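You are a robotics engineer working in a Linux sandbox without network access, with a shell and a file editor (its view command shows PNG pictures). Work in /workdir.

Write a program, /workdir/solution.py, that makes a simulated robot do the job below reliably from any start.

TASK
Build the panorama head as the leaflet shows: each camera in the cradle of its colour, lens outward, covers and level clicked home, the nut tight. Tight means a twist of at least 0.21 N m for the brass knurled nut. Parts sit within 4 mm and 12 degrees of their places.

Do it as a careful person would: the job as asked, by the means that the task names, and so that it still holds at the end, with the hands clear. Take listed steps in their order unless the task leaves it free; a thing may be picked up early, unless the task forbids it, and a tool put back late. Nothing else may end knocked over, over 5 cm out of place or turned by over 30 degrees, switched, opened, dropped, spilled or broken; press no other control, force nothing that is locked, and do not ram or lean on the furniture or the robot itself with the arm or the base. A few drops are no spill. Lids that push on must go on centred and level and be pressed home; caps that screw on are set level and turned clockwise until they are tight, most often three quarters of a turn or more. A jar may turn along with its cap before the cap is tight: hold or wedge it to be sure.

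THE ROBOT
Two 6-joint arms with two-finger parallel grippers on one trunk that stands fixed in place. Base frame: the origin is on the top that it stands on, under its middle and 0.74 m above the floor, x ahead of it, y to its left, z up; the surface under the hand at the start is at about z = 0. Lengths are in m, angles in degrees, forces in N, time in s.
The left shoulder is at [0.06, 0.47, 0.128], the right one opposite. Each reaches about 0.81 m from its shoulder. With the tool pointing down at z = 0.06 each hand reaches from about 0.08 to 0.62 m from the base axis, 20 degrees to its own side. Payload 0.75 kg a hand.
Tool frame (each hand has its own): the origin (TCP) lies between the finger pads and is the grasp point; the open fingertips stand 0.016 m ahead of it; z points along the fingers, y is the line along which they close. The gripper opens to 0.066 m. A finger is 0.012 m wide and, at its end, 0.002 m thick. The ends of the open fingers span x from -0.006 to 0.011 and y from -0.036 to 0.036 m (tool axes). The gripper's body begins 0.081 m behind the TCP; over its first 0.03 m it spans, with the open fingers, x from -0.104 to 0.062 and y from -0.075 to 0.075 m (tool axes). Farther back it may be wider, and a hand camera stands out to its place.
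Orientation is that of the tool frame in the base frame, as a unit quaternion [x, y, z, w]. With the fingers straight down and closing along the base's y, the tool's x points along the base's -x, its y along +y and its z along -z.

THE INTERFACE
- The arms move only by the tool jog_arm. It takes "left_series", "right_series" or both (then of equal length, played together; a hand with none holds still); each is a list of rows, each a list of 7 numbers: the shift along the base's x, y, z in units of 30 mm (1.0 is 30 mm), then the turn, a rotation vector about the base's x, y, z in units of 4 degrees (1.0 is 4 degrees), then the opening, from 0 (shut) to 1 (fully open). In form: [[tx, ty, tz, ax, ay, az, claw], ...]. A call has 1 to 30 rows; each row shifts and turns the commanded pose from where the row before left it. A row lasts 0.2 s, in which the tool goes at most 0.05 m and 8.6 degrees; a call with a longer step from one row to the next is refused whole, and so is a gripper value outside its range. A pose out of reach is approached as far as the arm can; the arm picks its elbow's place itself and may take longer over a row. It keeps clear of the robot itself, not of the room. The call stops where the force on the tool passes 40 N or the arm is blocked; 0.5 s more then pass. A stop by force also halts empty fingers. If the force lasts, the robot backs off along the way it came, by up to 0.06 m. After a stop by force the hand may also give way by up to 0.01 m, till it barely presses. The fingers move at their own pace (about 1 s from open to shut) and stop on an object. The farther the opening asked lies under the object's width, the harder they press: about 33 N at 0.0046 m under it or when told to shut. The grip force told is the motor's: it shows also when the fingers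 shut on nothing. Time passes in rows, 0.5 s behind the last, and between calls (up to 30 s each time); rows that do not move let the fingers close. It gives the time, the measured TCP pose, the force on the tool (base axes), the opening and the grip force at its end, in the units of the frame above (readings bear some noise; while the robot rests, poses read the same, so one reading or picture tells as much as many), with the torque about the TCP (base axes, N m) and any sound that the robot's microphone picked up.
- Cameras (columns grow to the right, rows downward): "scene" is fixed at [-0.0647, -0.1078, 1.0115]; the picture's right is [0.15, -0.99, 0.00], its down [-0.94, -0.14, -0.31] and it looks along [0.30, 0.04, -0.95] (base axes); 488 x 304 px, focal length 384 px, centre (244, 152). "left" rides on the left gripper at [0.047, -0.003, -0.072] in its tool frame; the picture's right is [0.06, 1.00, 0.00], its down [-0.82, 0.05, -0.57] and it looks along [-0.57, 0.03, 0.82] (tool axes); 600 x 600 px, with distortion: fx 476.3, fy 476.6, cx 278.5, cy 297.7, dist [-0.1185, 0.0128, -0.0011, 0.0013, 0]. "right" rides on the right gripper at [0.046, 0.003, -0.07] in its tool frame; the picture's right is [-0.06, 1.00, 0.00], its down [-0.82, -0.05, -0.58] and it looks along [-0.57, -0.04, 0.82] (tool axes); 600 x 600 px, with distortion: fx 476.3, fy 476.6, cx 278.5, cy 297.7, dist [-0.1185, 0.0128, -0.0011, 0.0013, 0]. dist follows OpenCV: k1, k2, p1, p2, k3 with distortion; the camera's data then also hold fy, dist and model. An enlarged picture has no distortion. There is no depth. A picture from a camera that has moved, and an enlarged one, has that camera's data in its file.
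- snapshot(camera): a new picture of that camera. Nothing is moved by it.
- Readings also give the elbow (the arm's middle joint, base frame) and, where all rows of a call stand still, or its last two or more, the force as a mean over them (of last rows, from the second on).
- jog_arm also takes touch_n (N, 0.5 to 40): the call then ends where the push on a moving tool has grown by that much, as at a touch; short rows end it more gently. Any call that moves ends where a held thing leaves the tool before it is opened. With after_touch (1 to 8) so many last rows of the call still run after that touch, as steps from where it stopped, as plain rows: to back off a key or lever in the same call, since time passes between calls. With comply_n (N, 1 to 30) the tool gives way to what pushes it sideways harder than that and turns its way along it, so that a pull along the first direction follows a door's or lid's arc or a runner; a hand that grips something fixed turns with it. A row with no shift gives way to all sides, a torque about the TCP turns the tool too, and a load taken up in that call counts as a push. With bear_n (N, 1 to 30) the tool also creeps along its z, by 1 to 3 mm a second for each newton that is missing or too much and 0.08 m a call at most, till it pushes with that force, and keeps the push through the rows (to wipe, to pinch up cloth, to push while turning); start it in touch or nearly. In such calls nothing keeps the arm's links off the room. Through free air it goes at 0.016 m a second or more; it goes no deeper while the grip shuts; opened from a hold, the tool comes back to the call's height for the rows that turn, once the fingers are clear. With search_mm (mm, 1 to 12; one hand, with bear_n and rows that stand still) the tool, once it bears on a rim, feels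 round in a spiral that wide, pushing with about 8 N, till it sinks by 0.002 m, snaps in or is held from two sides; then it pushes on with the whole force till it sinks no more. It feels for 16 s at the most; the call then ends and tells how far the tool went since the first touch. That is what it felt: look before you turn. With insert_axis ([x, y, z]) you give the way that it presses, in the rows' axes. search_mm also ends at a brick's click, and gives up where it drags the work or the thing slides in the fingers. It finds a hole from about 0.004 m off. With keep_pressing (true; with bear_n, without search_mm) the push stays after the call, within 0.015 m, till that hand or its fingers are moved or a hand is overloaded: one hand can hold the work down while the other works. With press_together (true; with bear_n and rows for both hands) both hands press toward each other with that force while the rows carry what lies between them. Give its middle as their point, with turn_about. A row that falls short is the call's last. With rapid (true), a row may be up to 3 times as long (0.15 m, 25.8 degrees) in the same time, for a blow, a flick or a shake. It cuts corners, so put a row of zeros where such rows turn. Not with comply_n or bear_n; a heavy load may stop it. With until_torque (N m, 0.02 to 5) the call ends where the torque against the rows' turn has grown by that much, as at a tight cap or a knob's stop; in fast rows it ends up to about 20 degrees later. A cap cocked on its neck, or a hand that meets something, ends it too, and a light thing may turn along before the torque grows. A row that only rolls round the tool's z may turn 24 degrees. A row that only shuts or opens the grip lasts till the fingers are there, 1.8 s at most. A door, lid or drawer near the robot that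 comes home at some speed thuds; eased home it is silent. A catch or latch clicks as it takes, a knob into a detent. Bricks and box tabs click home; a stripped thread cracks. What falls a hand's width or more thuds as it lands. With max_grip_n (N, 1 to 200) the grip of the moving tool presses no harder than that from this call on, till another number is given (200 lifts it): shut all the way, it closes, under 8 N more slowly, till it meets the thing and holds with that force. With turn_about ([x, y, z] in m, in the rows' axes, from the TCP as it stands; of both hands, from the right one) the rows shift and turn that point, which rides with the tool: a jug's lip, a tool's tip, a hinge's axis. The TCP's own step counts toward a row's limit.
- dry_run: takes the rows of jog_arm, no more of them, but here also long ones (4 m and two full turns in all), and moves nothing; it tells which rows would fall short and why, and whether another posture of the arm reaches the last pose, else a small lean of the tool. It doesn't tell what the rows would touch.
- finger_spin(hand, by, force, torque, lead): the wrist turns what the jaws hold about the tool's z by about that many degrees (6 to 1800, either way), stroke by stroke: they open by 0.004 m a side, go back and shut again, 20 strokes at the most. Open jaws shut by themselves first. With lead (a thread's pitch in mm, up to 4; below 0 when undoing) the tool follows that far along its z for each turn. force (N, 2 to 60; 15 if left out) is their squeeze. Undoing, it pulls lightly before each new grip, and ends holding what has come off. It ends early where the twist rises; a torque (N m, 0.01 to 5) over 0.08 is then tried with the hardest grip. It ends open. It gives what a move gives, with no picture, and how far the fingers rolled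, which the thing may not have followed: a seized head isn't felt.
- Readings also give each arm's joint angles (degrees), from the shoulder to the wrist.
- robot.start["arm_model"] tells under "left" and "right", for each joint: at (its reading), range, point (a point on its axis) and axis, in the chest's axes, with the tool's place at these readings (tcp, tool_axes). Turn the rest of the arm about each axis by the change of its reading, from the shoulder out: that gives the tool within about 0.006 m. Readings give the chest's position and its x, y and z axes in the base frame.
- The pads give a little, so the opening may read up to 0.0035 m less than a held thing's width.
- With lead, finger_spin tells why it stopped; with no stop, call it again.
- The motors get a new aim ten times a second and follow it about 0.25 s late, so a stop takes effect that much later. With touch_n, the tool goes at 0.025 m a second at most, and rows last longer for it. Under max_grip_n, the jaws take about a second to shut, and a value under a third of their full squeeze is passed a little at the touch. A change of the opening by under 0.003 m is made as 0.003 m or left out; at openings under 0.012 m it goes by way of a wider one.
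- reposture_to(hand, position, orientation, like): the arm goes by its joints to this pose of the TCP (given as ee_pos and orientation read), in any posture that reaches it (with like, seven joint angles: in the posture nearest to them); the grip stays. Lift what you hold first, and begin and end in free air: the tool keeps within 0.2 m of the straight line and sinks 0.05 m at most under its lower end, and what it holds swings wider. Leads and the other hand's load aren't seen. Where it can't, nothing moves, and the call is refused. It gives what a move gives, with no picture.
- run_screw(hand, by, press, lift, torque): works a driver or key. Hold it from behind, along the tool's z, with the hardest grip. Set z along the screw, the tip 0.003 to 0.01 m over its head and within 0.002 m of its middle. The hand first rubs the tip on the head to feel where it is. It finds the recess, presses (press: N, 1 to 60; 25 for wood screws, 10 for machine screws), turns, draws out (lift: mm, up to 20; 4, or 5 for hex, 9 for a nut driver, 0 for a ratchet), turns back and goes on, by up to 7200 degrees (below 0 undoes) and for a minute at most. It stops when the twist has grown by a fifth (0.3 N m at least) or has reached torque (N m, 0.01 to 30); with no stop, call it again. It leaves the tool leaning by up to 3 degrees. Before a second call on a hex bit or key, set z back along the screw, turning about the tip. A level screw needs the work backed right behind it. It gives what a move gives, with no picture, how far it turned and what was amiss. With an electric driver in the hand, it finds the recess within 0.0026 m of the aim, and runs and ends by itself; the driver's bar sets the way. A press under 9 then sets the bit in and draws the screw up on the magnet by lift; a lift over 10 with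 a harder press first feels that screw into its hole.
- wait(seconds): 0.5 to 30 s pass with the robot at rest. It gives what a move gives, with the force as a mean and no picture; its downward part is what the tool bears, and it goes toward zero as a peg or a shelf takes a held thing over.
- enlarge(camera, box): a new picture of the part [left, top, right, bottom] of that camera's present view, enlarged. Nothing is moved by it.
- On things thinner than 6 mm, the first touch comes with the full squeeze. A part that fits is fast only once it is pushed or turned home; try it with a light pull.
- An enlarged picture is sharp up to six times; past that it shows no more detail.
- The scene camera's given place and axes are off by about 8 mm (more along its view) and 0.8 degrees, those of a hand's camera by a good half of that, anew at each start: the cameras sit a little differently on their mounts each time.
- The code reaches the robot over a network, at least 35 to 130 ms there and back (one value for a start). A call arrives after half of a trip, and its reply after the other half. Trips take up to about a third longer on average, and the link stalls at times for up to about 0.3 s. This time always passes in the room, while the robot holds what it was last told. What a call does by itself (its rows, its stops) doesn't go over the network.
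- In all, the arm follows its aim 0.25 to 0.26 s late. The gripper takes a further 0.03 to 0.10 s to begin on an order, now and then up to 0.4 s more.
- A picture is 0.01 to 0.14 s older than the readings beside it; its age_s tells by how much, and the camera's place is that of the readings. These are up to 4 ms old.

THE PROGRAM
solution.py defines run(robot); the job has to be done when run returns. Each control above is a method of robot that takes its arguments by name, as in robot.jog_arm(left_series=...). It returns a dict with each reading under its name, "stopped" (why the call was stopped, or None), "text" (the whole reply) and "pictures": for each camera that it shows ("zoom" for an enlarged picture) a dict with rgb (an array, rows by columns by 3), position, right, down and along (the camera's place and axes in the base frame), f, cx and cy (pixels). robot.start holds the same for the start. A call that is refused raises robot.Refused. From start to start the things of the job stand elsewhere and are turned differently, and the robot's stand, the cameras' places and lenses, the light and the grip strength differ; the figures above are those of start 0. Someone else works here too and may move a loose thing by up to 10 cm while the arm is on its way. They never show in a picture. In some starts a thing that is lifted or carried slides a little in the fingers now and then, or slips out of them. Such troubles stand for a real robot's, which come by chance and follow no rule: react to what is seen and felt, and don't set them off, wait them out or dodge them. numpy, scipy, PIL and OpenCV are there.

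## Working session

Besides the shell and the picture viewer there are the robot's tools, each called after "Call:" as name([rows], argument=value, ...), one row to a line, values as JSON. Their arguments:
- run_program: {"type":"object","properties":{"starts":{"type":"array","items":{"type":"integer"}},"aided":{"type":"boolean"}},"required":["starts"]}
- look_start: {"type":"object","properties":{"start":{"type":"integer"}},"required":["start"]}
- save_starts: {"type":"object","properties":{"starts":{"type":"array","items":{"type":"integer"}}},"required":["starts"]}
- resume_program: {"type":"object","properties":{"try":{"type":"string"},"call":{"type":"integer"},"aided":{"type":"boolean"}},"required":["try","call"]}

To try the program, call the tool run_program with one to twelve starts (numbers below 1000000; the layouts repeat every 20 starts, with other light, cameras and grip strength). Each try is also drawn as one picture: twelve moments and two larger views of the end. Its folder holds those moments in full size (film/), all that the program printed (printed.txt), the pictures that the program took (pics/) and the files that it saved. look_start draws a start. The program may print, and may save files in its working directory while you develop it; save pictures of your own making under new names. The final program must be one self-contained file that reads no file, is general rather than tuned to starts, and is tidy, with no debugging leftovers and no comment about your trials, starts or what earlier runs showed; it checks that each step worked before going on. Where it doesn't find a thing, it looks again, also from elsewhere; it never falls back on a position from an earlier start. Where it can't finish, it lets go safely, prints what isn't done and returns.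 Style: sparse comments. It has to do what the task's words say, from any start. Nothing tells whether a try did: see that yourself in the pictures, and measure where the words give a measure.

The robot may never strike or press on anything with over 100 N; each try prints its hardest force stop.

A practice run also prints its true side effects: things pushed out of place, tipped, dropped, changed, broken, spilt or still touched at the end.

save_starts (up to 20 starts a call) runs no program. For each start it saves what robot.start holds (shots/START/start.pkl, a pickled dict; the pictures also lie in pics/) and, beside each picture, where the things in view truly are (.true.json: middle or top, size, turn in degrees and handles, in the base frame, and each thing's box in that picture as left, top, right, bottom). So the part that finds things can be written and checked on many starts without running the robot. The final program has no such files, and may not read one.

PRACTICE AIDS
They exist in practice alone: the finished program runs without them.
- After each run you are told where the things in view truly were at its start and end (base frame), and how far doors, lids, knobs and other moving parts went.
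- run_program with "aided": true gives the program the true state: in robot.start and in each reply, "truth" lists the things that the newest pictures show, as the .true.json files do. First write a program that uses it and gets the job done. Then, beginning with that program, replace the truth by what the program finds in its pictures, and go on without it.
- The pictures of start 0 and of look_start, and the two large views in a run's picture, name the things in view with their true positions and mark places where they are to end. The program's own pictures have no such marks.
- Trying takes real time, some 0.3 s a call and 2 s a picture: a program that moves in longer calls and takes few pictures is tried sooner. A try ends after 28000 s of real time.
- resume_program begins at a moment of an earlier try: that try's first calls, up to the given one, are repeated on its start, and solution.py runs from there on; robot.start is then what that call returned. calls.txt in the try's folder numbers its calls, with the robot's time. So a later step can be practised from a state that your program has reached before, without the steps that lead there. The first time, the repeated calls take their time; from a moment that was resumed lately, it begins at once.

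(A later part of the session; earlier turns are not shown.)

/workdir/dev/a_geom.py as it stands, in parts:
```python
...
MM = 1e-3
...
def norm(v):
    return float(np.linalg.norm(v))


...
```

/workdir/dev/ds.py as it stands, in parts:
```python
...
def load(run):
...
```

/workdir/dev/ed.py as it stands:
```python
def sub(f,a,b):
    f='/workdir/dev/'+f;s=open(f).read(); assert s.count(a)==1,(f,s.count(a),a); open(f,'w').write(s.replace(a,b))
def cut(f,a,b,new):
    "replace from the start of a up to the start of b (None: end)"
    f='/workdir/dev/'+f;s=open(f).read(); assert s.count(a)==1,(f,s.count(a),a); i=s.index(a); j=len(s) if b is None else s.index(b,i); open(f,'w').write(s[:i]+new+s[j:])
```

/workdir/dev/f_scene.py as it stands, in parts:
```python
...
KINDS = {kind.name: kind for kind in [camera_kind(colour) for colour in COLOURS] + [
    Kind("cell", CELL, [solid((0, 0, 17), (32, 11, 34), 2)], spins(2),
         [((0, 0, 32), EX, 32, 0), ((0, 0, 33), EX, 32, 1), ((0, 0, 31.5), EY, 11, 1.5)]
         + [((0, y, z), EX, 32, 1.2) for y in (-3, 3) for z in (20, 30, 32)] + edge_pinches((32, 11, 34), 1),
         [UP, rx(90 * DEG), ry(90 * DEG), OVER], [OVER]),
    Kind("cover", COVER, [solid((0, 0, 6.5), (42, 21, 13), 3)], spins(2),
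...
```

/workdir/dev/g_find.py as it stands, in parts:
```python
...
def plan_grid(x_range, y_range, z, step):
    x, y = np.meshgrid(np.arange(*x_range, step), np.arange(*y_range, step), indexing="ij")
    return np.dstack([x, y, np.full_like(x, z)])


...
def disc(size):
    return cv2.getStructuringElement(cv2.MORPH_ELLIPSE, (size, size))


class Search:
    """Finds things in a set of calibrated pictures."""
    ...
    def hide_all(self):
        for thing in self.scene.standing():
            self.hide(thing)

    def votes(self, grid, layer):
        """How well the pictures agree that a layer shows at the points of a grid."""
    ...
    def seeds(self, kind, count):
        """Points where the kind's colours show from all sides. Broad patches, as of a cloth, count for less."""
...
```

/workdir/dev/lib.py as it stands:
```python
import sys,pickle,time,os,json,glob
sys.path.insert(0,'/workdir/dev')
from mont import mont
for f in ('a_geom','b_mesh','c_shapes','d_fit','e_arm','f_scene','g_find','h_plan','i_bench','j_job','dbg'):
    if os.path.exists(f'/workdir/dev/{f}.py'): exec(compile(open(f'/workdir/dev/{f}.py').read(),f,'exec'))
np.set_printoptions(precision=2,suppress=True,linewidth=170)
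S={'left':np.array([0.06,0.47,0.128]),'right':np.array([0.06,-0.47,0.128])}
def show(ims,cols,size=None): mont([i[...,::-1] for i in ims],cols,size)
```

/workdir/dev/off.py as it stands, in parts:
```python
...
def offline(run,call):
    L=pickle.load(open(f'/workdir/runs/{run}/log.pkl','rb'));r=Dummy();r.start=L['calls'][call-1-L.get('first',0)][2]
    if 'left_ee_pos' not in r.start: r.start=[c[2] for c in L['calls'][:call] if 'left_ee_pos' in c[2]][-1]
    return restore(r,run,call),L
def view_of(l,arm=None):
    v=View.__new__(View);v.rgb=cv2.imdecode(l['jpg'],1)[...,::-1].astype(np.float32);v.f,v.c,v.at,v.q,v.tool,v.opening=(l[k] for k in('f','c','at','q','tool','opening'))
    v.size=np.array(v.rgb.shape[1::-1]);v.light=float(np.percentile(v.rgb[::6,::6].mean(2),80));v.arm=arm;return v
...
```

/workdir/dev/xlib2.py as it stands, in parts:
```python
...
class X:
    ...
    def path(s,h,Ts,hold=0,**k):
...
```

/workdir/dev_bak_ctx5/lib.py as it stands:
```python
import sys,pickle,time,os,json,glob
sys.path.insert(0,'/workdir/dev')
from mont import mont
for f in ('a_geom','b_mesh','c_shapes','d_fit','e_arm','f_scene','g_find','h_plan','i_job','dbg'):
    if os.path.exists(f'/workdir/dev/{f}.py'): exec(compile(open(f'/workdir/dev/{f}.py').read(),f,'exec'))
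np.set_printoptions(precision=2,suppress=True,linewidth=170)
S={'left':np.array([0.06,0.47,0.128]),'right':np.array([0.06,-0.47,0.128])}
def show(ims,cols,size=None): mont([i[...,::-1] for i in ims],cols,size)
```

```bash
cd /workdir/dev && awk '$1>=95 && $1<=150' ../runs/037_start120/notes.txt | grep -v "candidate tube -\|candidate tube .*mm \[" | cut -c1-120 | head -30; cat crop.py | head -5; python crop.py 037_start120 365 -192 30 60 14 15 16 17 18 19 20 21 22 23 24 25; cat g_find.py
```

```text
  95 stock 12 0.47 #26..37
  95 shows head 0.86 [-0.5  0.2 -0.1  0.   0.  -0.2]
  95 shows blue camera 0.88 [ 0.5  1.   0.1  1.   0.1 -0.4]
  95 shows green camera 0.90 [ 1.1 -0.1 -0.4 -0.2 -0.2  0.6]
  95 shows red camera 0.80 [ 0.5  0.6 -0.4  0.9  0.3  0.7]
  95 shows clamp 0.77 [-0.3 -0.4 -0.  -0.1  0.2 -0.4]
  95 shows cell 0.63 [ 1.2 -0.4 -0.3  0.4 -0.3  0.6]
  95 shows cell 0.80 [ 0.7 -0.2 -0.4  0.4  0.3  0.8]
  95 shows cell 0.73 [ 0.7  0.2 -0.  -0.4  0.1  0.3]
  95 shows nut 0.77 [ 0.1  0.2  0.7 -0.   0.3  0. ]
  95 shows cover 0.97 [-0.5 -0.2 -0.2 -0.4  1.4  0.3]
  95 shows cover 0.98 [-1.  -0.2 -0.3 -0.9 -0.3 -0.3]
  95 shows cover 0.92 [ 0.6 -0.   0.4 -0.8  0.   1.2]
  95 shows level 0.82 [ 0.4 -0.2 -0.4 -0.9 -0.3  0. ]
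  95 shows tube 0.46 [ 5.7 -1.1 -0.9  3.   1.4 -0. ]
  95 twins tube lead 0.00 0.51/0.34 0.49/0.32
  95 candidate tube 0.33 [ 525.  -359.6   30.8] 146.76
  95 candidate tube 0.20 [291.7 425.6  30. ] 13.23
  95 candidate tube 0.19 [  19.1 -393.8   14. ] 90.00
 103 close-ups tube [ 525.  -359.6   30.8] #38..41
 103 stock taken True tube
 103 TROUBLE Setback('it was not found')
 103 STEP the spacer tube 2 t=278 cpu=57
 132 stock 12 0.47 #42..53
 132 shows head 0.86 [ 0.2 -0.8 -0.3 -0.   0.   0.1]
 132 shows blue camera 0.81 [ 0.3 -0.4 -0.1 -0.4 -0.6  0.3]
 132 shows green camera 0.89 [-0.2  0.1  0.5 -0.   0.3 -0.2]
 132 shows red camera 0.82 [-0.1 -0.2 -0.3 -0.2 -0.2 -0.3]
 132 shows clamp 0.77 [-0.7  0.2 -0.7  0.1  1.2  0.4]
 132 shows cell 0.92 [-1.   0.3  0.2  0.2  0.8 -0.5]
from off import *
# crop.py RUN x y z radius idx... : crops of logged views round a point (mm)
r=sys.argv[1];p=np.array(list(map(float,sys.argv[2:5])))*MM;rad=float(sys.argv[5])*MM
L=pickle.load(open(rundir(r)+'/log.pkl','rb'))['log'];ims=[]
for i in sys.argv[6:]:


# --------------------------------------------------------------- searching

def plan_grid(x_range, y_range, z, step):
    x, y = np.meshgrid(np.arange(*x_range, step), np.arange(*y_range, step), indexing="ij")
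    return np.dstack([x, y, np.full_like(x, z)])


TABLE = plan_grid((-0.03, 0.58), (-0.48, 0.49), 0.01, 0.03).reshape(-1, 3)


def coverage(camera, fingers):
    """How well a hand's camera shows each point of the table, past the fingers."""
    X = apply(inv(camera), TABLE)
    distance = np.linalg.norm(X, axis=1)
    rays = X / np.maximum(X[:, 2:], 1e-3)
    framed = np.abs(rays[:, :2]).max(1) < 0.6
    framed[framed] = fingers.cast(rays[framed])[2] < 0
    return framed * np.clip((0.6 - distance) / 0.15, 0, 1) * np.clip((camera[2, 3] / distance - 0.5) / 0.2, 0, 1)


def resample(view, points):
    """The picture's colours at points of the room, and which of these it shows."""
    X = apply(inv(view.at), points)
    uv = view.project(X)
    return view.sample(uv), view.inside(uv, 1) & (X[..., 2] > 0.01)


def find_head(views, filled=()):
    """The likeliest pose of the head in pictures, by the three coloured cradles, and its score."""
    step = 2.5 * MM
    grid = plan_grid((0.05, 0.62), (-0.3, 0.3), 0.02, step)
    samples = [(*resample(view, grid), view.light) for view in views]
    count = np.maximum(sum(shown for _, shown, _ in samples), 1)
    maps = {colour: sum(likeness(rgb, colour, light) * shown for rgb, shown, light in samples) / count for colour in COLOURS}
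    maps = {colour: cv2.dilate(plan.astype(np.float32), np.ones((3, 3))) for colour, plan in maps.items()}
    best = (-1.0, None)
    for yaw in np.arange(0, 360, 6) * DEG:
        scores = []
        for colour, at in CRADLES.items():
            rim, hole = np.zeros((2, 71, 71), np.float32)
            for image, ring, width in ((rim, oblong(63, 31, 2, 0), 1), (hole, oblong(44, 8, 2, 0), -1)):
                corners = apply(pose(R=rz(yaw)) @ at, ring * MM)[:, 1::-1] / step + 35
                cv2.drawContours(image, [np.round(corners).astype(np.int32)], 0, 1.0, width)
            scores.append(cv2.filter2D(maps[colour], -1, rim / rim.sum() - 0.5 * (colour not in filled) * hole / hole.sum()))
        total = np.mean(scores, 0) * 0.6 + np.min(scores, 0) * 0.4
        i, j = np.unravel_index(total.argmax(), total.shape)
        if total[i, j] > best[0]:
            best = (float(total[i, j]), pose([*grid[i, j, :2], 0], rz(yaw)))
    return best[1], best[0]


def find_leaflet(views):
    """The leaflet's board: the slope on which the pictures' fine detail agrees."""
    step = 4 * MM
    feet, sides, ups = np.arange(0.42, 0.64, step / 2), np.arange(-0.44, 0.44, step), np.arange(0.01, 0.15, step)
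    x, y, s = np.meshgrid(feet, sides, ups, indexing="ij")
    points = np.stack([x + s * math.cos(SLOPE), y, s * math.sin(SLOPE)], -1).reshape(len(feet), -1, 3)
    total, squares, count = np.zeros((3, *points.shape[:2]), np.float32)
    for view in views:
        grey = np.log(view.rgb.mean(2) + 20)
        detail = np.tanh((cv2.GaussianBlur(grey, (0, 0), 2) - cv2.GaussianBlur(grey, (0, 0), 6)) / 0.05)
        X = apply(inv(view.at), points)
        uv = view.project(X).astype(np.float32)
        free = cv2.remap(view.free, uv[..., 0] / 2, uv[..., 1] / 2, cv2.INTER_NEAREST) * (X[..., 2] > 0.05)
        value = cv2.remap(detail, uv[..., 0], uv[..., 1], cv2.INTER_LINEAR) * free
        total, squares, count = total + value, squares + value ** 2, count + free
    agreed = ((total ** 2 - squares) / (count * (count - 1) + 2)).reshape(x.shape).mean(2)
    window = np.ones(int(0.42 / step))
    best = (0.0, None)
    for yaw, k in itertools.product(np.arange(-12, 12.1, 0.5) * DEG, range(len(feet))):
        rows = np.clip(np.round(k - sides * math.tan(yaw) * 2 / step).astype(int), 0, len(feet) - 1)
        sums = np.convolve(agreed[rows, np.arange(len(sides))], window, "same") / len(window)
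        if sums.max() > best[0]:
            middle = np.mean(sides[sums > 0.985 * sums.max()])
            best = (sums.max(), easel([feet[k] - middle * math.tan(yaw), middle], yaw, 0.48))
    return best[1], best[0]


MARKS = {"cell": ["yellow"], "cover": ["black"], "clamp": ["orange"], "nut": ["brass"], "level": ["lime", "white"],
         "tube": ["bore", "edge"], **{colour + " camera": [colour] for colour in COLOURS}}
FLAT = spread(np.array([4, 4, 0.5]) * MM, np.array([0.1, 0.1, 3]) * DEG)
NEAR = spread(np.array([2, 2, 0.5]) * MM, np.array([1, 1, 3]) * DEG)
PLAIN = 0.72  # the merit at which a find needs no closer look
LAYERS = PAINTS[:PAINT["finger"]] + ("edge", "tray")


def evidence(view):
    """At half size, how far each pixel speaks for or against each paint and an edge, from -1 to 1."""
    rgb = cv2.resize(view.rgb, None, fx=0.5, fy=0.5, interpolation=cv2.INTER_AREA)
    like = {paint: likeness(rgb, paint, view.light) for paint in LAYERS[:PAINT["bore"]]}
    peak, grey = rgb.max(2) / view.light, rgb.mean(2)
    like["brass"] = like["knurl"] = np.maximum(like["brass"], like["knurl"])
    like["yellow"] *= np.clip((peak - 0.28) / 0.15, 0, 1)
    like["black"] = np.maximum(like["black"], np.clip((0.42 - peak) / 0.15, 0, 1) * (1 - like["green"] - like["blue"]))
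    around = cv2.medianBlur(np.clip(grey, 0, 255).astype(np.uint8), 41) + 5.0
    like["white"] *= 0.45 + 0.55 * np.clip((grey / around - 1.02) / 0.1, 0, 1)
    like["steel"] = 0.25 + 0.25 * like["steel"]
    like["bore"] = np.clip((0.62 - grey / view.light) / 0.25, 0, 1)
    logs = np.log(cv2.GaussianBlur(rgb, (0, 0), 0.7) + 20)
    slope = np.hypot(cv2.Sobel(logs, -1, 1, 0), cv2.Sobel(logs, -1, 0, 1)).max(2) / 8
    like["edge"] = 0.25 + 0.75 * np.clip((slope - 0.015) / 0.05, 0, 1)
    green = cv2.GaussianBlur(logs[..., 1] - (logs[..., 0] + logs[..., 2]) / 2, (0, 0), 1.2)
    like["tray"] = np.clip((green - 0.02) / 0.04, 0, 1)
    return np.array([np.round(200 * like[layer] - 100) for layer in LAYERS], np.int8)


def directions(count):
    k = np.arange(count) + 0.5
    z, turn = 1 - 2 * k / count, k * math.pi * (3 - math.sqrt(5))
    return np.c_[np.sqrt(1 - z * z) * np.cos(turn), np.sqrt(1 - z * z) * np.sin(turn), z]


WAYS = directions(240)


@functools.cache
def aspects(mesh):
    """For each way of looking at a mesh: points on it about its centre, their layers and the area of each."""
    distance, size = 0.35, 48
    view = View(dict(rgb=np.zeros((4 * size, 4 * size, 3)), f=1.85 * size * distance / mesh.radius, cx=2 * size, cy=2 * size,
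                     right=EX, down=EY, along=EZ, position=np.zeros(3)))
    rays = view.rays(np.mgrid[:size, :size].reshape(2, -1).T * 4.0)
    points, layers, areas = [], [], []
    for way in WAYS:
        R = rot(unit(np.cross(way, -EZ)) * math.acos(-way[2]))
        T = pose(distance * EZ - R @ mesh.centre, R)
        backdrop = Backdrop([(mesh, T)])
        depth, paint, body = backdrop.cast(rays)
        hits = np.flatnonzero(body == 0)
        some = hits[(np.arange(64) * 0.618034 % 1 * len(hits)).astype(int)]
        rim = contour(view, mesh, T, backdrop, 64).points
        points.append(np.vstack([apply(inv(T), rays[some] * depth[some, None]), rim[np.arange(32) * len(rim) // 32]]) - mesh.centre)
        layers.append(np.r_[paint[some], [LAYERS.index("edge")] * 32])
        area = len(hits) * (4 * distance / view.f) ** 2
        areas.append(np.r_[[area / 64] * 64, [math.sqrt(area) * 10 * MM / 32] * 32])
    return np.array(points, np.float32), np.array(layers), np.array(areas, np.float32) / MM ** 2


def full_score(mesh):
    _, layers, areas = aspects(mesh)
    return (areas * np.select([layers == PAINT["white"], layers == PAINT["steel"]], [0.4, 0], 1)).sum(1).mean()


def rotations(vectors):
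    angle = np.linalg.norm(vectors, axis=1)[:, None, None] + 1e-9
    K = np.cross(vectors[:, None], -UP) / angle
    return UP + np.sin(angle) * K + (1 - np.cos(angle)) * K @ K


def disc(size):
    return cv2.getStructuringElement(cv2.MORPH_ELLIPSE, (size, size))


class Search:
    """Finds things in a set of calibrated pictures."""

    def __init__(self, scene, views):
        self.scene, self.views = scene, views
        self.random = np.random.default_rng(len(views))
        fixtures = [apply(at, np.vstack([oblong(2 * half[0], 2 * half[1], radius, z) for z in np.linspace(-half[2], half[2], 25)]))
                    for at, half, radius in scene.fixtures]
        for view in views:
            fingers = [apply(view.tool @ pose([0, side * view.opening / 2, 0]), mesh.verts) for side, mesh in FINGERS.items()]
            view.free = (self.cover(view, fingers + fixtures, 4) == 0).astype(np.float32)
            view.evidence = evidence(view) * (view.free > 0)

    @staticmethod
    def cover(view, hulls, margin):
        """A mask, at half size, of the hulls of sets of points."""
        mask, eye = np.zeros(view.size[::-1] // 2, np.uint8), inv(view.at)
        for points in hulls:
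            X = apply(eye, points)
            X = X[X[:, 2] > 0.005]
            if len(X) > 2:
                cv2.fillConvexPoly(mask, cv2.convexHull(np.clip(view.project(X) / 2, -9999, 9999).astype(np.int32)), 1)
        return cv2.dilate(mask, np.ones((2 * margin + 1, 2 * margin + 1)))

    def hide(self, thing):
        """A known thing may hide any other, and its own colours and edges speak for no other."""
        mesh, T = thing.kind.mesh, thing.T
        corners = apply(T, mesh.verts)[mesh.tris]
        floor = np.isin(mesh.labels, [PAINT["steel"], PAINT["tray"]]) & (corners[:, 0, 2] < 0.02) & (mesh.normals[:, 2] > 0.99)
        for view in self.views:
            shown = (mesh.normals @ apply(inv(T), view.at[:3, 3]) > mesh.levels) & ~floor
            for label in set(mesh.labels[shown]):
                mask = self.cover(view, corners[shown & (mesh.labels == label)], 1) > 0
                own = {PAINTS[label], "edge", "bore", "white"} | (WARM if PAINTS[label] in WARM else set())
                own |= {"black"} if PAINTS[label] not in ("white", "tray") else set()
                view.evidence[:, mask] = np.maximum(view.evidence[:, mask], 0) * [[layer not in own] for layer in LAYERS]

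    def hide_all(self):
        for thing in self.scene.standing():
            self.hide(thing)

    def votes(self, grid, layer):
        """How well the pictures agree that a layer shows at the points of a grid."""
        total, count = np.zeros((2, *grid.shape[:2]), np.float32)
        for view in self.views:
            X = apply(inv(view.at), grid)
            u, v = np.moveaxis((view.project(X) / 2 - 0.25).astype(np.float32), -1, 0)
            image = view.evidence[LAYERS.index(layer)].astype(np.float32) / 100
            weight = (X[..., 2] > 0.03) * np.minimum(0.35 / np.linalg.norm(X, axis=-1), 1) ** 2
            total += cv2.remap(image, u, v, cv2.INTER_LINEAR) * weight
            count += cv2.remap(view.free, u, v, cv2.INTER_LINEAR) * weight
        return total / (count + 0.7)

    def witnesses(self, middle, radius, count):
        """The pictures that show a place best."""
        def worth(view):
            X = apply(inv(view.at), middle + 0.7 * radius * WAYS[::12])
            uv = view.project(X)
            uv = uv[view.inside(uv, 1) & (X[:, 2] > 0.03)].astype(int) // 2
            return (view.free[uv[:, 1], uv[:, 0]].sum() / len(X)) ** 2 * min(0.3 / norm(X[0]), 1.2)
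        ranked = sorted(((worth(view), k) for k, view in enumerate(self.views)), reverse=True)
        return [self.views[k] for value, k in ranked[:count] if value > 0.12]

    def find_trays(self):
        step = 3 * MM
        grid = plan_grid((0, 0.7), (-0.5, 0.5), 6 * MM, step)
        votes, found = self.votes(grid, "tray"), []
        insets = np.array([-16, -6, -2, 2, 6, 16, 40])
        rings = np.array([outline(oblong(1, 1, 0, 0, 1)[::2], 0.07) * [213 - 2 * d, 273 - 2 * d, 0] for d in insets]) * MM

        def score(middles, turns):
            places = (rings.reshape(-1, 3) @ turns.transpose(0, 2, 1) + middles[:, None] - grid[0, 0]) / step
            values = cv2.remap(votes, *places[..., 1::-1].astype(np.float32).transpose(2, 0, 1), cv2.INTER_LINEAR)
            return (values.reshape(len(turns), len(insets), -1).mean(2) * np.sign(insets)).mean(1)

        broad = cv2.GaussianBlur(votes + 1, (0, 0), 0.06 / step, borderType=cv2.BORDER_CONSTANT)
        for _ in TRAY_KINDS:
            seed = grid[np.unravel_index(broad.argmax(), broad.shape)]
            middles = (seed + self.random.normal(0, 0.015, (360, 3))) * [1, 1, 0]
            middle, R, value = self.climb(score, middles, np.array(spins(360)), True)
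            if value > 0.4:
                found.append(pose(middle, R))
            broad[np.linalg.norm(grid - middle, axis=2) < 0.22] = 0
        frames = np.array([apply(at, oblong(42, 21, 2, 10) * MM) for at in HOLDERS])
        options = [(self.votes(apply(T @ pose(R=R), frames), "tray").mean(), k, T @ pose(R=R))
                   for k, T in enumerate(found) for R in spins(2)]
        _, first, holding = min(options, key=lambda option: option[0], default=(0, 0, None))
        self.scene.trays = [Thing(TRAY_KINDS[0], holding) if k == first else Thing(TRAY_KINDS[1], T) for k, T in enumerate(found)]

    def seeds(self, kind, count):
        """Points where the kind's colours show from all sides. Broad patches, as of a cloth, count for less."""
        def blurred(planes, width):
            return np.array([cv2.GaussianBlur(plane, (0, 0), width) for plane in planes])

        grids = np.array([plan_grid((-0.05, 0.66), (-0.56, 0.56), z * MM, 4 * MM) for z in (8, 16, 26, 40, 60, 76)])
        allowed = Obstacles([self.scene.leaflet]).distances(grids.reshape(-1, 3))[0].reshape(grids.shape[:3]) > 2 * MM
        for layer in MARKS[kind.name]:
            votes = blurred([self.votes(grid, layer) for grid in grids], 2.5 if layer == "edge" else 1.0)
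            if layer == "bore":
                votes -= blurred(votes, 5) + 0.7
            votes = np.maximum(votes, 0) * allowed
            for plane in votes:
                plane *= 1 - 0.6 * cv2.dilate(cv2.erode(np.sign(plane), disc(15)), disc(23))
            for _ in range(count):
                index = np.unravel_index(votes.argmax(), votes.shape)
                if votes[index] > 0:
                    yield grids[index]
                votes[:, np.linalg.norm(grids[0, ..., :2] - grids[index][:2], axis=2) < max(16 * MM, kind.mesh.radius / 2)] = 0

    def scores(self, mesh, middles, turns, views):
        """The area, in square mm, that speaks for each pose less what speaks against it."""
        points, layers, areas = aspects(mesh)
        total = 0.0
        for view in views:
            eye = inv(view.at)
            way = (((view.at[:3, 3] - middles)[:, None] @ turns)[:, 0] @ WAYS.T).argmax(1)
            X = points[way] @ (eye[:3, :3] @ turns).transpose(0, 2, 1).astype(np.float32) + apply(eye, middles)[:, None]
            uv = view.project(X)
            u, v = np.moveaxis((np.clip(uv, 0, view.size - 1) / 2 + 0.25).astype(int), -1, 0)
            total = total + (view.evidence[layers[way], v, u] * view.inside(uv) * areas[way]).sum(1)
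        return total / (100 * len(views))

    def climb(self, score, middles, turns, level):
        """Improves many poses by random steps and keeps the best; level ones only slide and spin."""
        scores = score(middles, turns)
        for size in np.geomspace(1, 0.15, 16):
            keep = np.argsort(-scores)[:max(24, int(0.7 * len(scores)))]
            middles, turns, scores = middles[keep], turns[keep], scores[keep]
            for _ in range(1 + 50 // len(keep)):
                steps = self.random.normal(0, size, (len(keep), 6)) * ([1, 1, 0, 0, 0, 1] if level else 1)
                steps *= self.random.random((len(keep), 2)).repeat(3, 1)
                moved, turned = middles + steps[:, :3] * 6 * MM, rotations(steps[:, 3:] * 14 * DEG) @ turns
                new = score(moved, turned)
                up = new > scores
                middles[up], turns[up], scores[up] = moved[up], turned[up], new[up]
        best = scores.argmax()
        return middles[best], turns[best], scores[best]

    def judge(self, kind, guess, views, doubt):
        """Fits a guess to the outlines; returns its merit, from 0 to about 1, and the thing."""
        middle, R, _ = guess
        thing = Thing(kind, pose(middle - R @ kind.mesh.centre, R))
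        found = self.scene.fuse(views, thing, doubt, 3 * MM)
        share = self.scores(kind.mesh, thing.middle[None], thing.T[None, :3, :3], views)[0] / full_score(kind.mesh)
        return 0.65 * found + 0.35 * min(share, 1) - max(0.0, 0.55 - found) - self.unlikely(thing) / (20 * MM), thing

    def unlikely(self, thing):
        """How far a thing floats, or lies in the table or the leaflet."""
        points = apply(thing.T, thing.kind.mesh.verts)
        support = Obstacles([part for other in self.scene.standing() for part in other.solids()]).clearance(points)
        board = Obstacles([self.scene.leaflet]).distances(points).min()
        return np.maximum([support - 4 * MM, -points[:, 2].min() - 2 * MM, -board - 5 * MM], 0).sum()

    def identify(self, kind, seed):
        """The likeliest way in which a kind lies at a place, and its merit."""
        mesh, views = kind.mesh, self.witnesses(seed, kind.mesh.radius, 6)
        if len(views) < 2:
            return 0.0, None
        score = functools.partial(self.scores, mesh, views=views)
        guesses = []
        for rest, floor in itertools.product(kind.rests, self.scene.floors(seed[:2])):
            middles = np.tile(apply(kind.resting(seed, rest, floor), mesh.centre), (72, 1))
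            middles[24:, :2] += self.random.normal(0, 0.3 * mesh.radius, (48, 2))
            guesses.append(self.climb(score, middles, np.array([R @ rest for R in spins(24)] * 3), True))
        top = max(guesses, key=lambda guess: guess[2])
        options = []
        for guess in guesses:
            if guess is top or guess[2] > 0.7 * top[2]:
                merit, thing = self.judge(kind, guess, views, spread(np.array([3, 3, 0.4]) * MM, np.array([0.5, 0.5, 8]) * DEG))
                options.append((merit + 0.04, thing))
        if max(merit for merit, _ in options) < 0.92:
            loose = [top]
            for _ in range(3):
                turns = rotations(WAYS[self.random.integers(len(WAYS), size=500)] * self.random.random((500, 1)) ** 0.4 * math.pi)
                middles = top[0] + (seed - top[0]) * self.random.random((500, 1)) + self.random.normal(0, 2 * MM, (500, 3))
                loose.append(self.climb(score, middles, turns, False))
            options += [self.judge(kind, guess, views, spread(4 * MM, 10 * DEG)) for guess in loose]
        merit, best = max(options, key=lambda option: option[0])
        if merit < 0.3:
            return merit, best
        self.scene.untwin(views, best, NEAR, 3 * MM, 0.0)
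        lead = best.lead
        merit, best = self.judge(kind, (best.middle, best.T[:3, :3], merit), views, NEAR)
        best.lead = lead
        mistakes = sum(other is kind and norm(place - best.middle) < 15 * MM for other, place in self.scene.mirages)
        return merit - 0.1 * mistakes, best

    def taken(self, point):
        parts = [s for thing in self.scene.things for s in thing.solids()]
        return bool(parts) and Obstacles(parts).distances(point[None]).min() < 2 * MM

    def find(self, kind, count, least, hints=()):
        """Adds up to so many things of a kind to the scene; returns where doubtful ones may lie."""
        doubtful, places = [], []
        for seed in itertools.chain(hints, self.seeds(kind, 2 * count + 6)):
            merit, thing = (0.0, None) if count == 0 or self.taken(seed) else self.identify(kind, seed)
            note("candidate", kind.name, merit, thing and thing.middle / MM, thing and tilt_of(thing.T) / DEG, quiet=thing is None)
            if merit > PLAIN:
                count -= self.accept(thing)
            elif merit > 0.3:
                doubtful.append((merit, thing))
        for merit, thing in sorted(doubtful, key=lambda option: -option[0]):
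            if count and merit > least:
                count -= self.accept(thing)
            elif all(norm(thing.middle - place) > 20 * MM for place in places):
                places.append(thing.middle)
        return places[:count + 1] if count else []

    def accept(self, thing):
        if self.taken(thing.middle):
            return False
        self.scene.things.append(thing)
        self.hide(thing)
        return True

    def shows(self, thing, doubt, wide=3 * MM):
        """The share of a thing's outline that the pictures show in its place; None if they don't show that place."""
        views, before = self.witnesses(thing.middle, min(thing.kind.mesh.radius, 0.06), 4), thing.local
        if len(views) < 2:
            return None
        found = self.scene.fuse(views, thing, doubt, wide)
        note("shows", thing.kind.name, found, gap(before, thing.local))
        if found < 0.55:
            thing.local = before
        return found

    def misses(self, thing, doubt):
        found = self.shows(thing, doubt)
        return found is not None and found < 0.55

    def find_head(self, filled):
        head = self.scene.head
        before, head.local = head.local, find_head(self.views, filled)[0]
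        self.scene.fuse(self.witnesses(head.middle, 0.06, 4), head, 4 * FLAT, 10 * MM)
        if (self.shows(head, FLAT) or 0) < 0.55:
            head.local = before
            return False
        return True
```

View /workdir/pics/a.png

```text
read_image /workdir/pics/a.png failed: ret.returncode=1, ret.stderr=b'convert: the picture is 4800x400 pixels; each side may be at most 4096\n'
```

```bash
cd /workdir/dev && python -c "
import cv2,numpy as np
a=cv2.imread('../pics/a.png');w=a.shape[1]//2
b=np.vstack([a[:,:w],a[:,w:]]);cv2.imwrite('../pics/a.png',cv2.resize(b,None,fx=.6,fy=.6,interpolation=cv2.INTER_AREA))"; awk '$1>=132 && $1<=160' ../runs/037_start120/notes.txt | grep "tube" | cut -c1-120 | head -30
```

```text
 132 shows tube 0.27 [ 4.2  0.6  0.3 -5.5 -0.3  0. ]
 132 twins tube lead 0.00 0.95/0.61 0.86/0.66
 132 candidate tube 0.55 [ 368.1 -190.    32.4] 0.49
 132 twins tube lead 0.00 0.32/0.41 0.27/0.36
 132 candidate tube 0.30 [ 85.5 380.1  14.7] 89.32
 132 twins tube lead 0.00 0.33/0.39 0.31/0.37
 132 candidate tube 0.28 [ 85.9 382.5  14.1] 89.99
 132 candidate tube 16.3mm [  18.1 -393.3   14. ] 90.00
 132 candidate tube -100.4mm [  89.2 -383.5    9.9] 95.12
 132 twins tube lead 0.00 0.72/0.40 0.64/0.44
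 132 candidate tube 0.26 [363.  482.   29.1] 0.61
 132 candidate tube -0.49 [526.8 -13.2  31.2] 0.50
 132 candidate tube 18.1mm [500.3 -38.   29. ] 0.0mm
 132 candidate tube -56.4mm [499.3 -35.2  29. ] 0.0mm
 132 candidate tube -0.25 [ 518.6 -246.4   33.7] 170.04
 132 candidate tube -0.53 [ 526.1 -209.2   24. ] 5.46
 132 candidate tube 5.1mm [506.6 -12.7  25. ] 165.87
 132 candidate tube -35.1mm [501.3 -34.8  29. ] 0.0mm
 132 candidate tube -76.8mm [501.4 -32.6  29. ] 0.0mm
 144 close-ups tube [ 368.1 -190.    32.4] #54..57
 144 twins tube lead 0.00 1.23/0.86 1.07/0.86
 144 candidate tube 0.75 [ 366.8 -189.6   32.6] 0.61
 144 PLAN the spacer tube right 45.2mm True False 0.61 28.0mm
 147 twins tube lead 0.28 1.96/0.83 1.52/0.82
 147 inspect #58 tube found 0.83/0 [ 0.3 -0.5 -0.2 -0.5 -0.3  0. ]
 159 in hand #59 tube found 0.90/128 [ 0.5  0.6 -0.1 -0.   0.4  0. ]
```

View /workdir/pics/a.png

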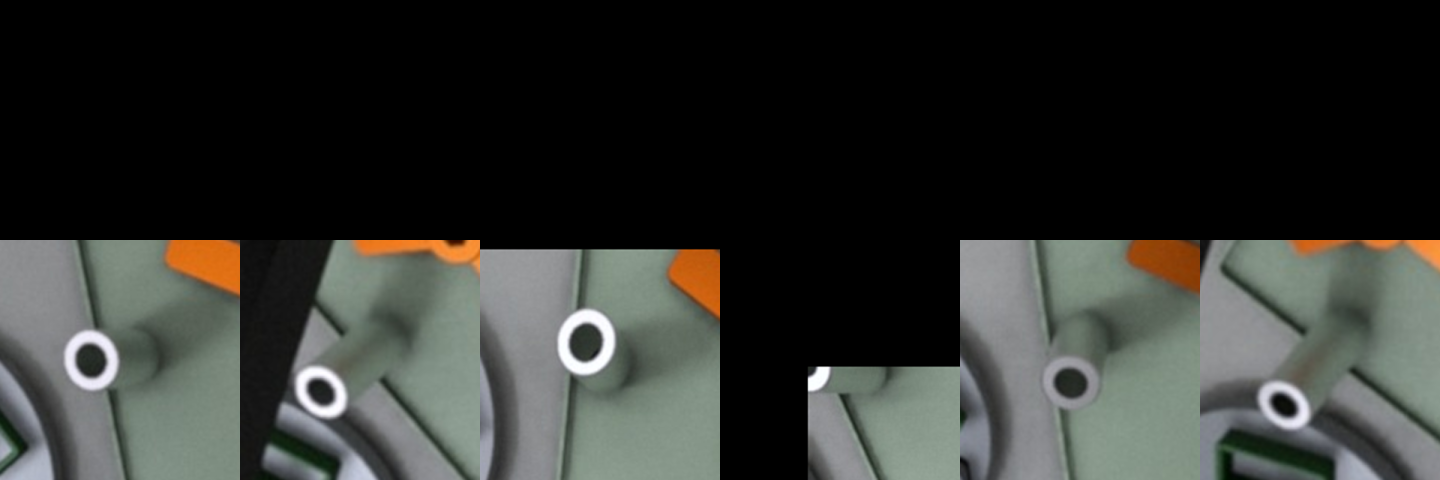

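```bash
cd /workdir/dev && cat > q20.py <<'E'
from off import *
run=sys.argv[1];job,L=offline(run,int(sys.argv[2]));sc=job.scene
views=[view_of(l,job.arms[l['arm']=='right']) for l in L['log'][int(sys.argv[3]):int(sys.argv[4])]]
S=Search(sc,views);S.hide_all()
grids = np.array([plan_grid((-0.05, 0.66), (-0.56, 0.56), z * MM, 4 * MM) for z in (8, 16, 26, 40, 60, 76)])
def blurred(planes, width): return np.array([cv2.GaussianBlur(plane, (0, 0), width) for plane in planes])
raw=np.array([S.votes(g,'bore') for g in grids]);v=blurred(raw,1.0);v=v-blurred(v,5)-0.7
p=np.array([.367,-.19]);near=np.linalg.norm(grids[0,...,:2]-p,axis=2)<.012
np.set_printoptions(precision=2)
print('raw',raw[:,near].max(1),'v',v[:,near].max(1),'global',v.max((1,2)))
for s in S.seeds(KINDS['tube'],8): print((s/MM).round(),end=' ')
im=np.hstack([np.clip((raw[k]+1)*127,0,255) for k in(4,)]+[np.clip((v[4]+0.7)*200,0,255)]).astype(np.uint8);cv2.imwrite('../pics/a.png',cv2.resize(im,None,fx=2.4,fy=2.4,interpolation=cv2.INTER_NEAREST))
E
python q20.py 037_start120 67 0 26
```

```text
raw [-0.49 -0.62 -0.66 -0.33  0.46 -0.13] v [-0.47 -0.68 -0.7  -0.55  0.06 -0.45] global [0.14 0.1  0.16 0.25 0.21 0.06]
[522.  -4.  60.] [ 102. -376.    8.] [ 530. -240.   60.] [ 162. -432.    8.] [ 94. 368.   8.] [150. 424.   8.] [ 86. 352.  40.] [  26. -376.    8.] [ 518. -232.   40.] [502. -16.  26.] [502. -32.  26.] [ 530. -244.   60.] [ 518. -216.   40.] [502.   0.  26.] [502. -48.  26.] [ 502. -224.   40.] 
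```

View /workdir/pics/a.png

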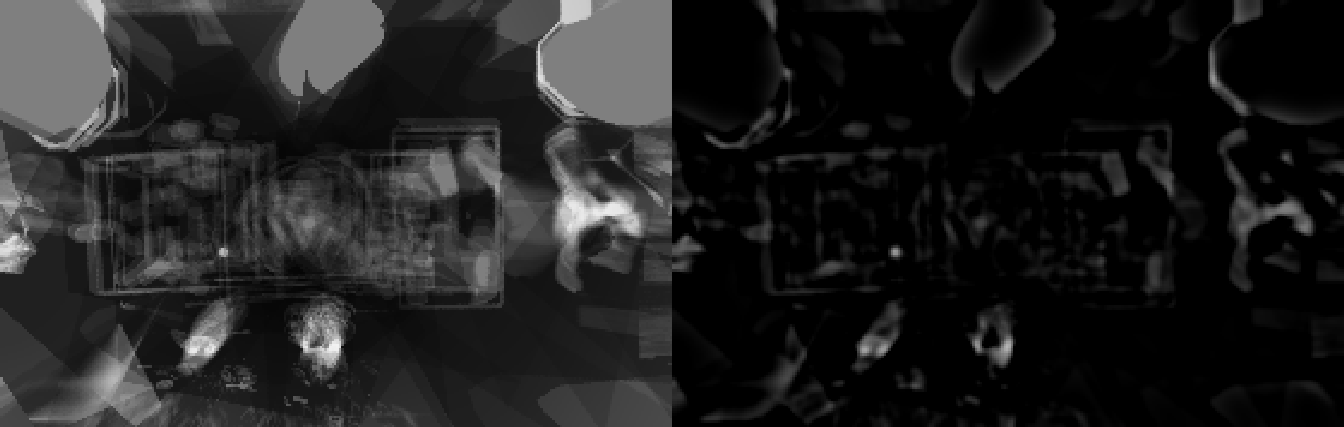

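```bash
cd /workdir/dev && cat > _a.py <<'E'
from ed import *
sub('g_find.py','''            if layer == "bore":
                votes -= blurred(votes, 5) + 0.7
''','''            if layer == "bore":
                votes -= np.array([cv2.dilate(plane, RING) for plane in votes])
''')
sub('g_find.py','''

class Search:
''','''

RING = disc(9) - np.pad(disc(7), 1)


class Search:
''')
E
cp g_find.py /tmp/g_old.py; cat > q21.py <<'E'
from off import *
out=[]
for d in sorted(glob.glob('/workdir/runs/03[4-7]*')):
    run=d.split('/')[-1];P=pickle.load(open(d+'/points.pkl','rb'));calls=sorted(k for k in P if k!='start')
    job,L=offline(run,calls[0]);sc=job.scene
    tube=[T for c in calls[:3] for n,T,o in pickle.loads(P[c])['things'] if n=='tube' and o is None]
    p=tube[0][:3,3] if tube else np.array([.367,-.19,0])
    sc.things=[t for t in sc.things if t.kind.name!='tube']
    views=[view_of(l,job.arms[l['arm']=='right']) for l in L['log'] if l['call']<=calls[0] and 'what' not in l][:26]
    S=Search(sc,views);S.hide_all()
    seeds=list(S.seeds(KINDS['tube'],8));out.append(next((i for i,s in enumerate(seeds) if norm((s-p)[:2])<.02),-1))
print(out)
E
python q21.py; python _a.py; python q21.py
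```

```text
[1, 0, 0, 0, 0, 0, 0, 0, 0, 0, 0, 0, 0, 0, 0, 2, 0, 0, 0, 0, 0, 0, 0, 0, 0, -1, 0, 0, 1, 0, 0, 0, 0, 0, 0, 0]
[0, 0, 0, 0, 0, 0, 0, 0, 0, 0, 0, 0, 0, 0, 0, 0, 0, 0, 0, 0, 0, 0, 0, 0, 0, 0, 0, 0, 0, 0, 0, 0, 0, 0, 0, 0]
```

```bash
cd /workdir/dev && cat > q22.py <<'E'
from off import *
out=[]
for d in sorted(glob.glob('/workdir/runs/0[23]*')):
    run=d.split('/')[-1]
    if not os.path.exists(d+'/points.pkl') or not os.path.exists(d+'/notes.txt'): continue
    for l in open(d+'/notes.txt'):
        w=l.split()
        if len(w)>3 and w[1]=='stock' and w[2]!='taken': stock=w
        if len(w)>3 and w[1]=='candidate' and w[2]=='tube' and 'mm' not in w[3] and float(w[3])>.62 and 'mm' not in w[-1] and 60<float(w[-1])<120 and w[0]==stock[0]:
            try:
                P=pickle.load(open(d+'/points.pkl','rb'));c=max(k for k in P if k!='start' and k<=int(w[0]));job,L=offline(run,c)
            except Exception as e: continue
            p=np.array(l.split('[')[1].split(']')[0].split(),float)*MM;sc=job.scene;sc.things=[t for t in sc.things if t.kind.name!='tube']
            a,b=map(int,stock[-1][1:].split('..'));views=[view_of(x,job.arms[x['arm']=='right']) for x in L['log'][a:b+1]]
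            S=Search(sc,views);S.hide_all();seeds=list(S.seeds(KINDS['tube'],8));out.append((run[:3],[i for i,s in enumerate(seeds) if norm((s-p)[:2])<.035][:3]))
print(out)
E
python q22.py; cp g_find.py /tmp/g_new.py; cp /tmp/g_old.py g_find.py; python q22.py; cp /tmp/g_new.py g_find.py
```

```text
[('031', [5, 8, 9]), ('031', [4, 9, 11]), ('032', []), ('032', [7])]
[('031', [2, 3, 5]), ('031', [0, 5, 7]), ('032', []), ('032', [0, 1])]
```

```bash
cd /workdir/dev && cat > _a.py <<'E'
from ed import *
sub('g_find.py','''                votes -= np.array([cv2.dilate(plane, RING) for plane in votes])
''','''                votes -= np.minimum(blurred(votes, 5) + 0.7, [cv2.dilate(plane, RING) + 0.2 for plane in votes])
''')
E
python _a.py; python q22.py; python q21.py
```

```text
[('031', [5, 6, 8]), ('031', [3, 5, 9]), ('032', []), ('032', [0, 1])]
[0, 0, 0, 0, 0, 0, 0, 0, 0, 0, 0, 0, 0, 0, 0, 0, 0, 0, 0, 0, 0, 0, 0, 0, 0, 0, 0, 0, 0, 0, 0, 0, 0, 0, 0, 0]
```

```bash
cd /workdir/dev && awk '$1>=76 && $1<=166' ../runs/037_start128/notes.txt | grep -v "candidate\|shows\|twins" | cut -c1-110 | awk '!/drawn/ || ++n%2==0 || 1' | head -70
```

```text
  77 head #30 head found 0.98/504 [ 0.1 -0.2  0.   0.  -0.  -0. ]
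  82 post 13.3mm [-47.  -17.1   0. ] [ 0.4 -0.1 -1.6  0.2 -0.6  0.4]
  83 drawn [-0.1 -0.  -0.1] [ 5.   3.6 10.8] 13.3mm
  84 drawn [ 0.  -0.  -0.2] [13.8 14.3  6.9] 13.3mm
  85 drawn [-2.2 -3.5 -1.6] [18.  17.3  3.8] 13.3mm
  86 drawn [-5.4 -7.7 -2.9] [19.6 19.2  3.1] 12.9mm
  87   ~ stopped in row 2 (right hand): the held thing left the tool; the commanded pose is now the measured o
  87 TROUBLE Setback('the right arm was stopped: stopped in row 2 (right hand): the held thing left the tool; 
  87 STEP the spacer tube 2 t=227 cpu=44
  94 head #31 head found 0.98/467 [ 5.   7.6  0.1 -0.   0.  -0.1]
  97 post 13.3mm [-44.3  -7.8   0. ] [-0.2 -1.1 -3.4 -0.3 -0.2 -0. ]
  98 drawn [ 0. -0. -0.] [5.3 3.9 4.7] 13.3mm
  99 drawn [ 0.  -0.1 -0.1] [15.4 15.4  6.6] 13.3mm
 100 drawn [-1.7 -2.8 -1.4] [17.7 16.8  5.4] 13.3mm
 101 drawn [-3.3 -5.2 -2.3] [20.6 16.4  4.1] 13.3mm
 102 drawn [-6.  -7.6 -3.1] [20.5 13.1  2.8] 12.1mm
 103   ~ stopped in row 1 (right hand): the held thing left the tool; the commanded pose is now the measured o
 103 TROUBLE Setback('the right arm was stopped: stopped in row 1 (right hand): the held thing left the tool; 
 103 STEP the spacer tube 3 t=250 cpu=44
 110 head #32 head found 0.99/465 [ 6.1  8.6  0.2 -0.   0.   0. ]
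 113 post 13.3mm [-44.3  -7.8   0. ] [ 0.6 -0.2 -1.4 -0.3 -0.3  0.3]
 114 drawn [-0.  -0.1 -0.1] [ 8.   8.5 10.2] 13.3mm
 115 drawn [ 0.  -0.1 -0.2] [15.  16.2  8.9] 13.3mm
 116 drawn [-2.6 -3.7 -2.1] [18.2 18.6  6.9] 13.3mm
 117 drawn [-3.9 -5.7 -2.9] [18.7 14.3  4.4] 13.3mm
 118 drawn [-5.3 -7.1 -3.6] [19.5 12.8  3.9] 12.9mm
 119 drawn [-6.7 -8.2 -3.9] [21.3 12.   2.2] 12.9mm
 120 drawn [-9.7 -9.4 -3.9] [20.3  8.4  0.1] 12.9mm
 121 drawn [-14.7 -10.4  -4.6] [20.6  4.7 -0.1] 12.1mm
 122 drawn [-23.6 -10.4  -4.7] [11.1 -5.6 -4.6] 8.2mm
 123 drawn [-32.6  -6.9  -4.6] [ 8.3 -8.4 -4.8] 6.2mm
 124 drawn [-36.2  -5.2  -4.5] [19.1  6.7 -2.4] 5.5mm
 125   ~ stopped in row 2 (right hand): the held thing left the tool; the commanded pose is now the measured o
 125 TROUBLE Setback('the right arm was stopped: stopped in row 2 (right hand): the held thing left the tool; 
 125 STEP the spacer tube 4 t=280 cpu=44
 132 head #33 head found 0.98/478 [ 6.3 15.7 -0.2  0.  -0.  -8.7]
 136 post 13.7mm [-44.3   7.8   0. ] [ 0.4 -0.3 -0.8 -0.1 -0.3 -0. ]
 137 drawn [ 0.  0. -0.] [ 1.2 -1.5  4.8] 13.7mm
 138 drawn [ 0.1 -0.  -0. ] [7.5 7.3 9.4] 13.7mm
 139 drawn [ 0.1 -0.1 -0.1] [13.   8.3  7.9] 13.7mm
 140 drawn [ 0.2 -0.1 -0.2] [16.3  9.9  6.4] 13.7mm
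 141 drawn [ 0.2 -0.1 -0.1] [19.7 11.2  6.4] 13.3mm
 142 drawn [ 0.1 -0.2 -0.1] [21.   9.2  3.5] 13.3mm
 143 drawn [-0.2 -0.1 -0.4] [17.1 -1.2  2. ] 13.3mm
 144 drawn [-8.2  1.6 -0.8] [ 10.9 -12.4  -1.1] 13.7mm
 145 drawn [-15.6   5.4  -0.9] [  8.7 -15.7   0.3] 13.3mm
 146 drawn [-16.5   6.3  -0.7] [14.7 -8.2  1.5] 13.3mm
 147 drawn [-16.7   6.3  -0.7] [22.3  2.   8.2] 13.3mm
 148 drawn [-16.7   6.3  -0.7] [24.2  3.9  3.6] 13.3mm
 149 drawn [-16.7   6.2  -0.8] [26.2  7.2  5.8] 13.3mm
 150 drawn [-19.8   5.6  -1.1] [24.6  5.1  4.8] 13.3mm
 154 head #34 head found 0.99/524 [-1.8  2.3 -0.1  0.  -0.   2.6]
 154 PLAN the spacer tube right 1.02 True False 14.92 28.0mm
 156 inspect #35 tube found 0.87/0 [ 0.7  0.2  0.2  0.3 -0.2 -0. ]
 157 approach [-0.7  0.1  2.3 -0.1  0.1 -0.1] [1.3 0.3 2.6]
 157 settled 0.76 [-0.7  0.1  2.3 -0.1  0.1 -0.1] [1.3 0.3 2.6]
 158 approach [-1.5  0.8  2.3 -0.2  0.2  0. ] [-0.2  1.1  1.8]
 159 settled 0.49 [ 0.5  0.1 -0.1 -0.6 -0.2  0.1] [0.  0.7 2.6]
 160 grip 26.9mm 28.0mm
 162   ~ stopped in row 6 (right hand): the held thing left the tool; the commanded pose is now the measured o
 162 TROUBLE Setback('the right arm was stopped: stopped in row 6 (right hand): the held thing left the tool; 
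 162 STEP the spacer tube 5 t=335 cpu=46
```

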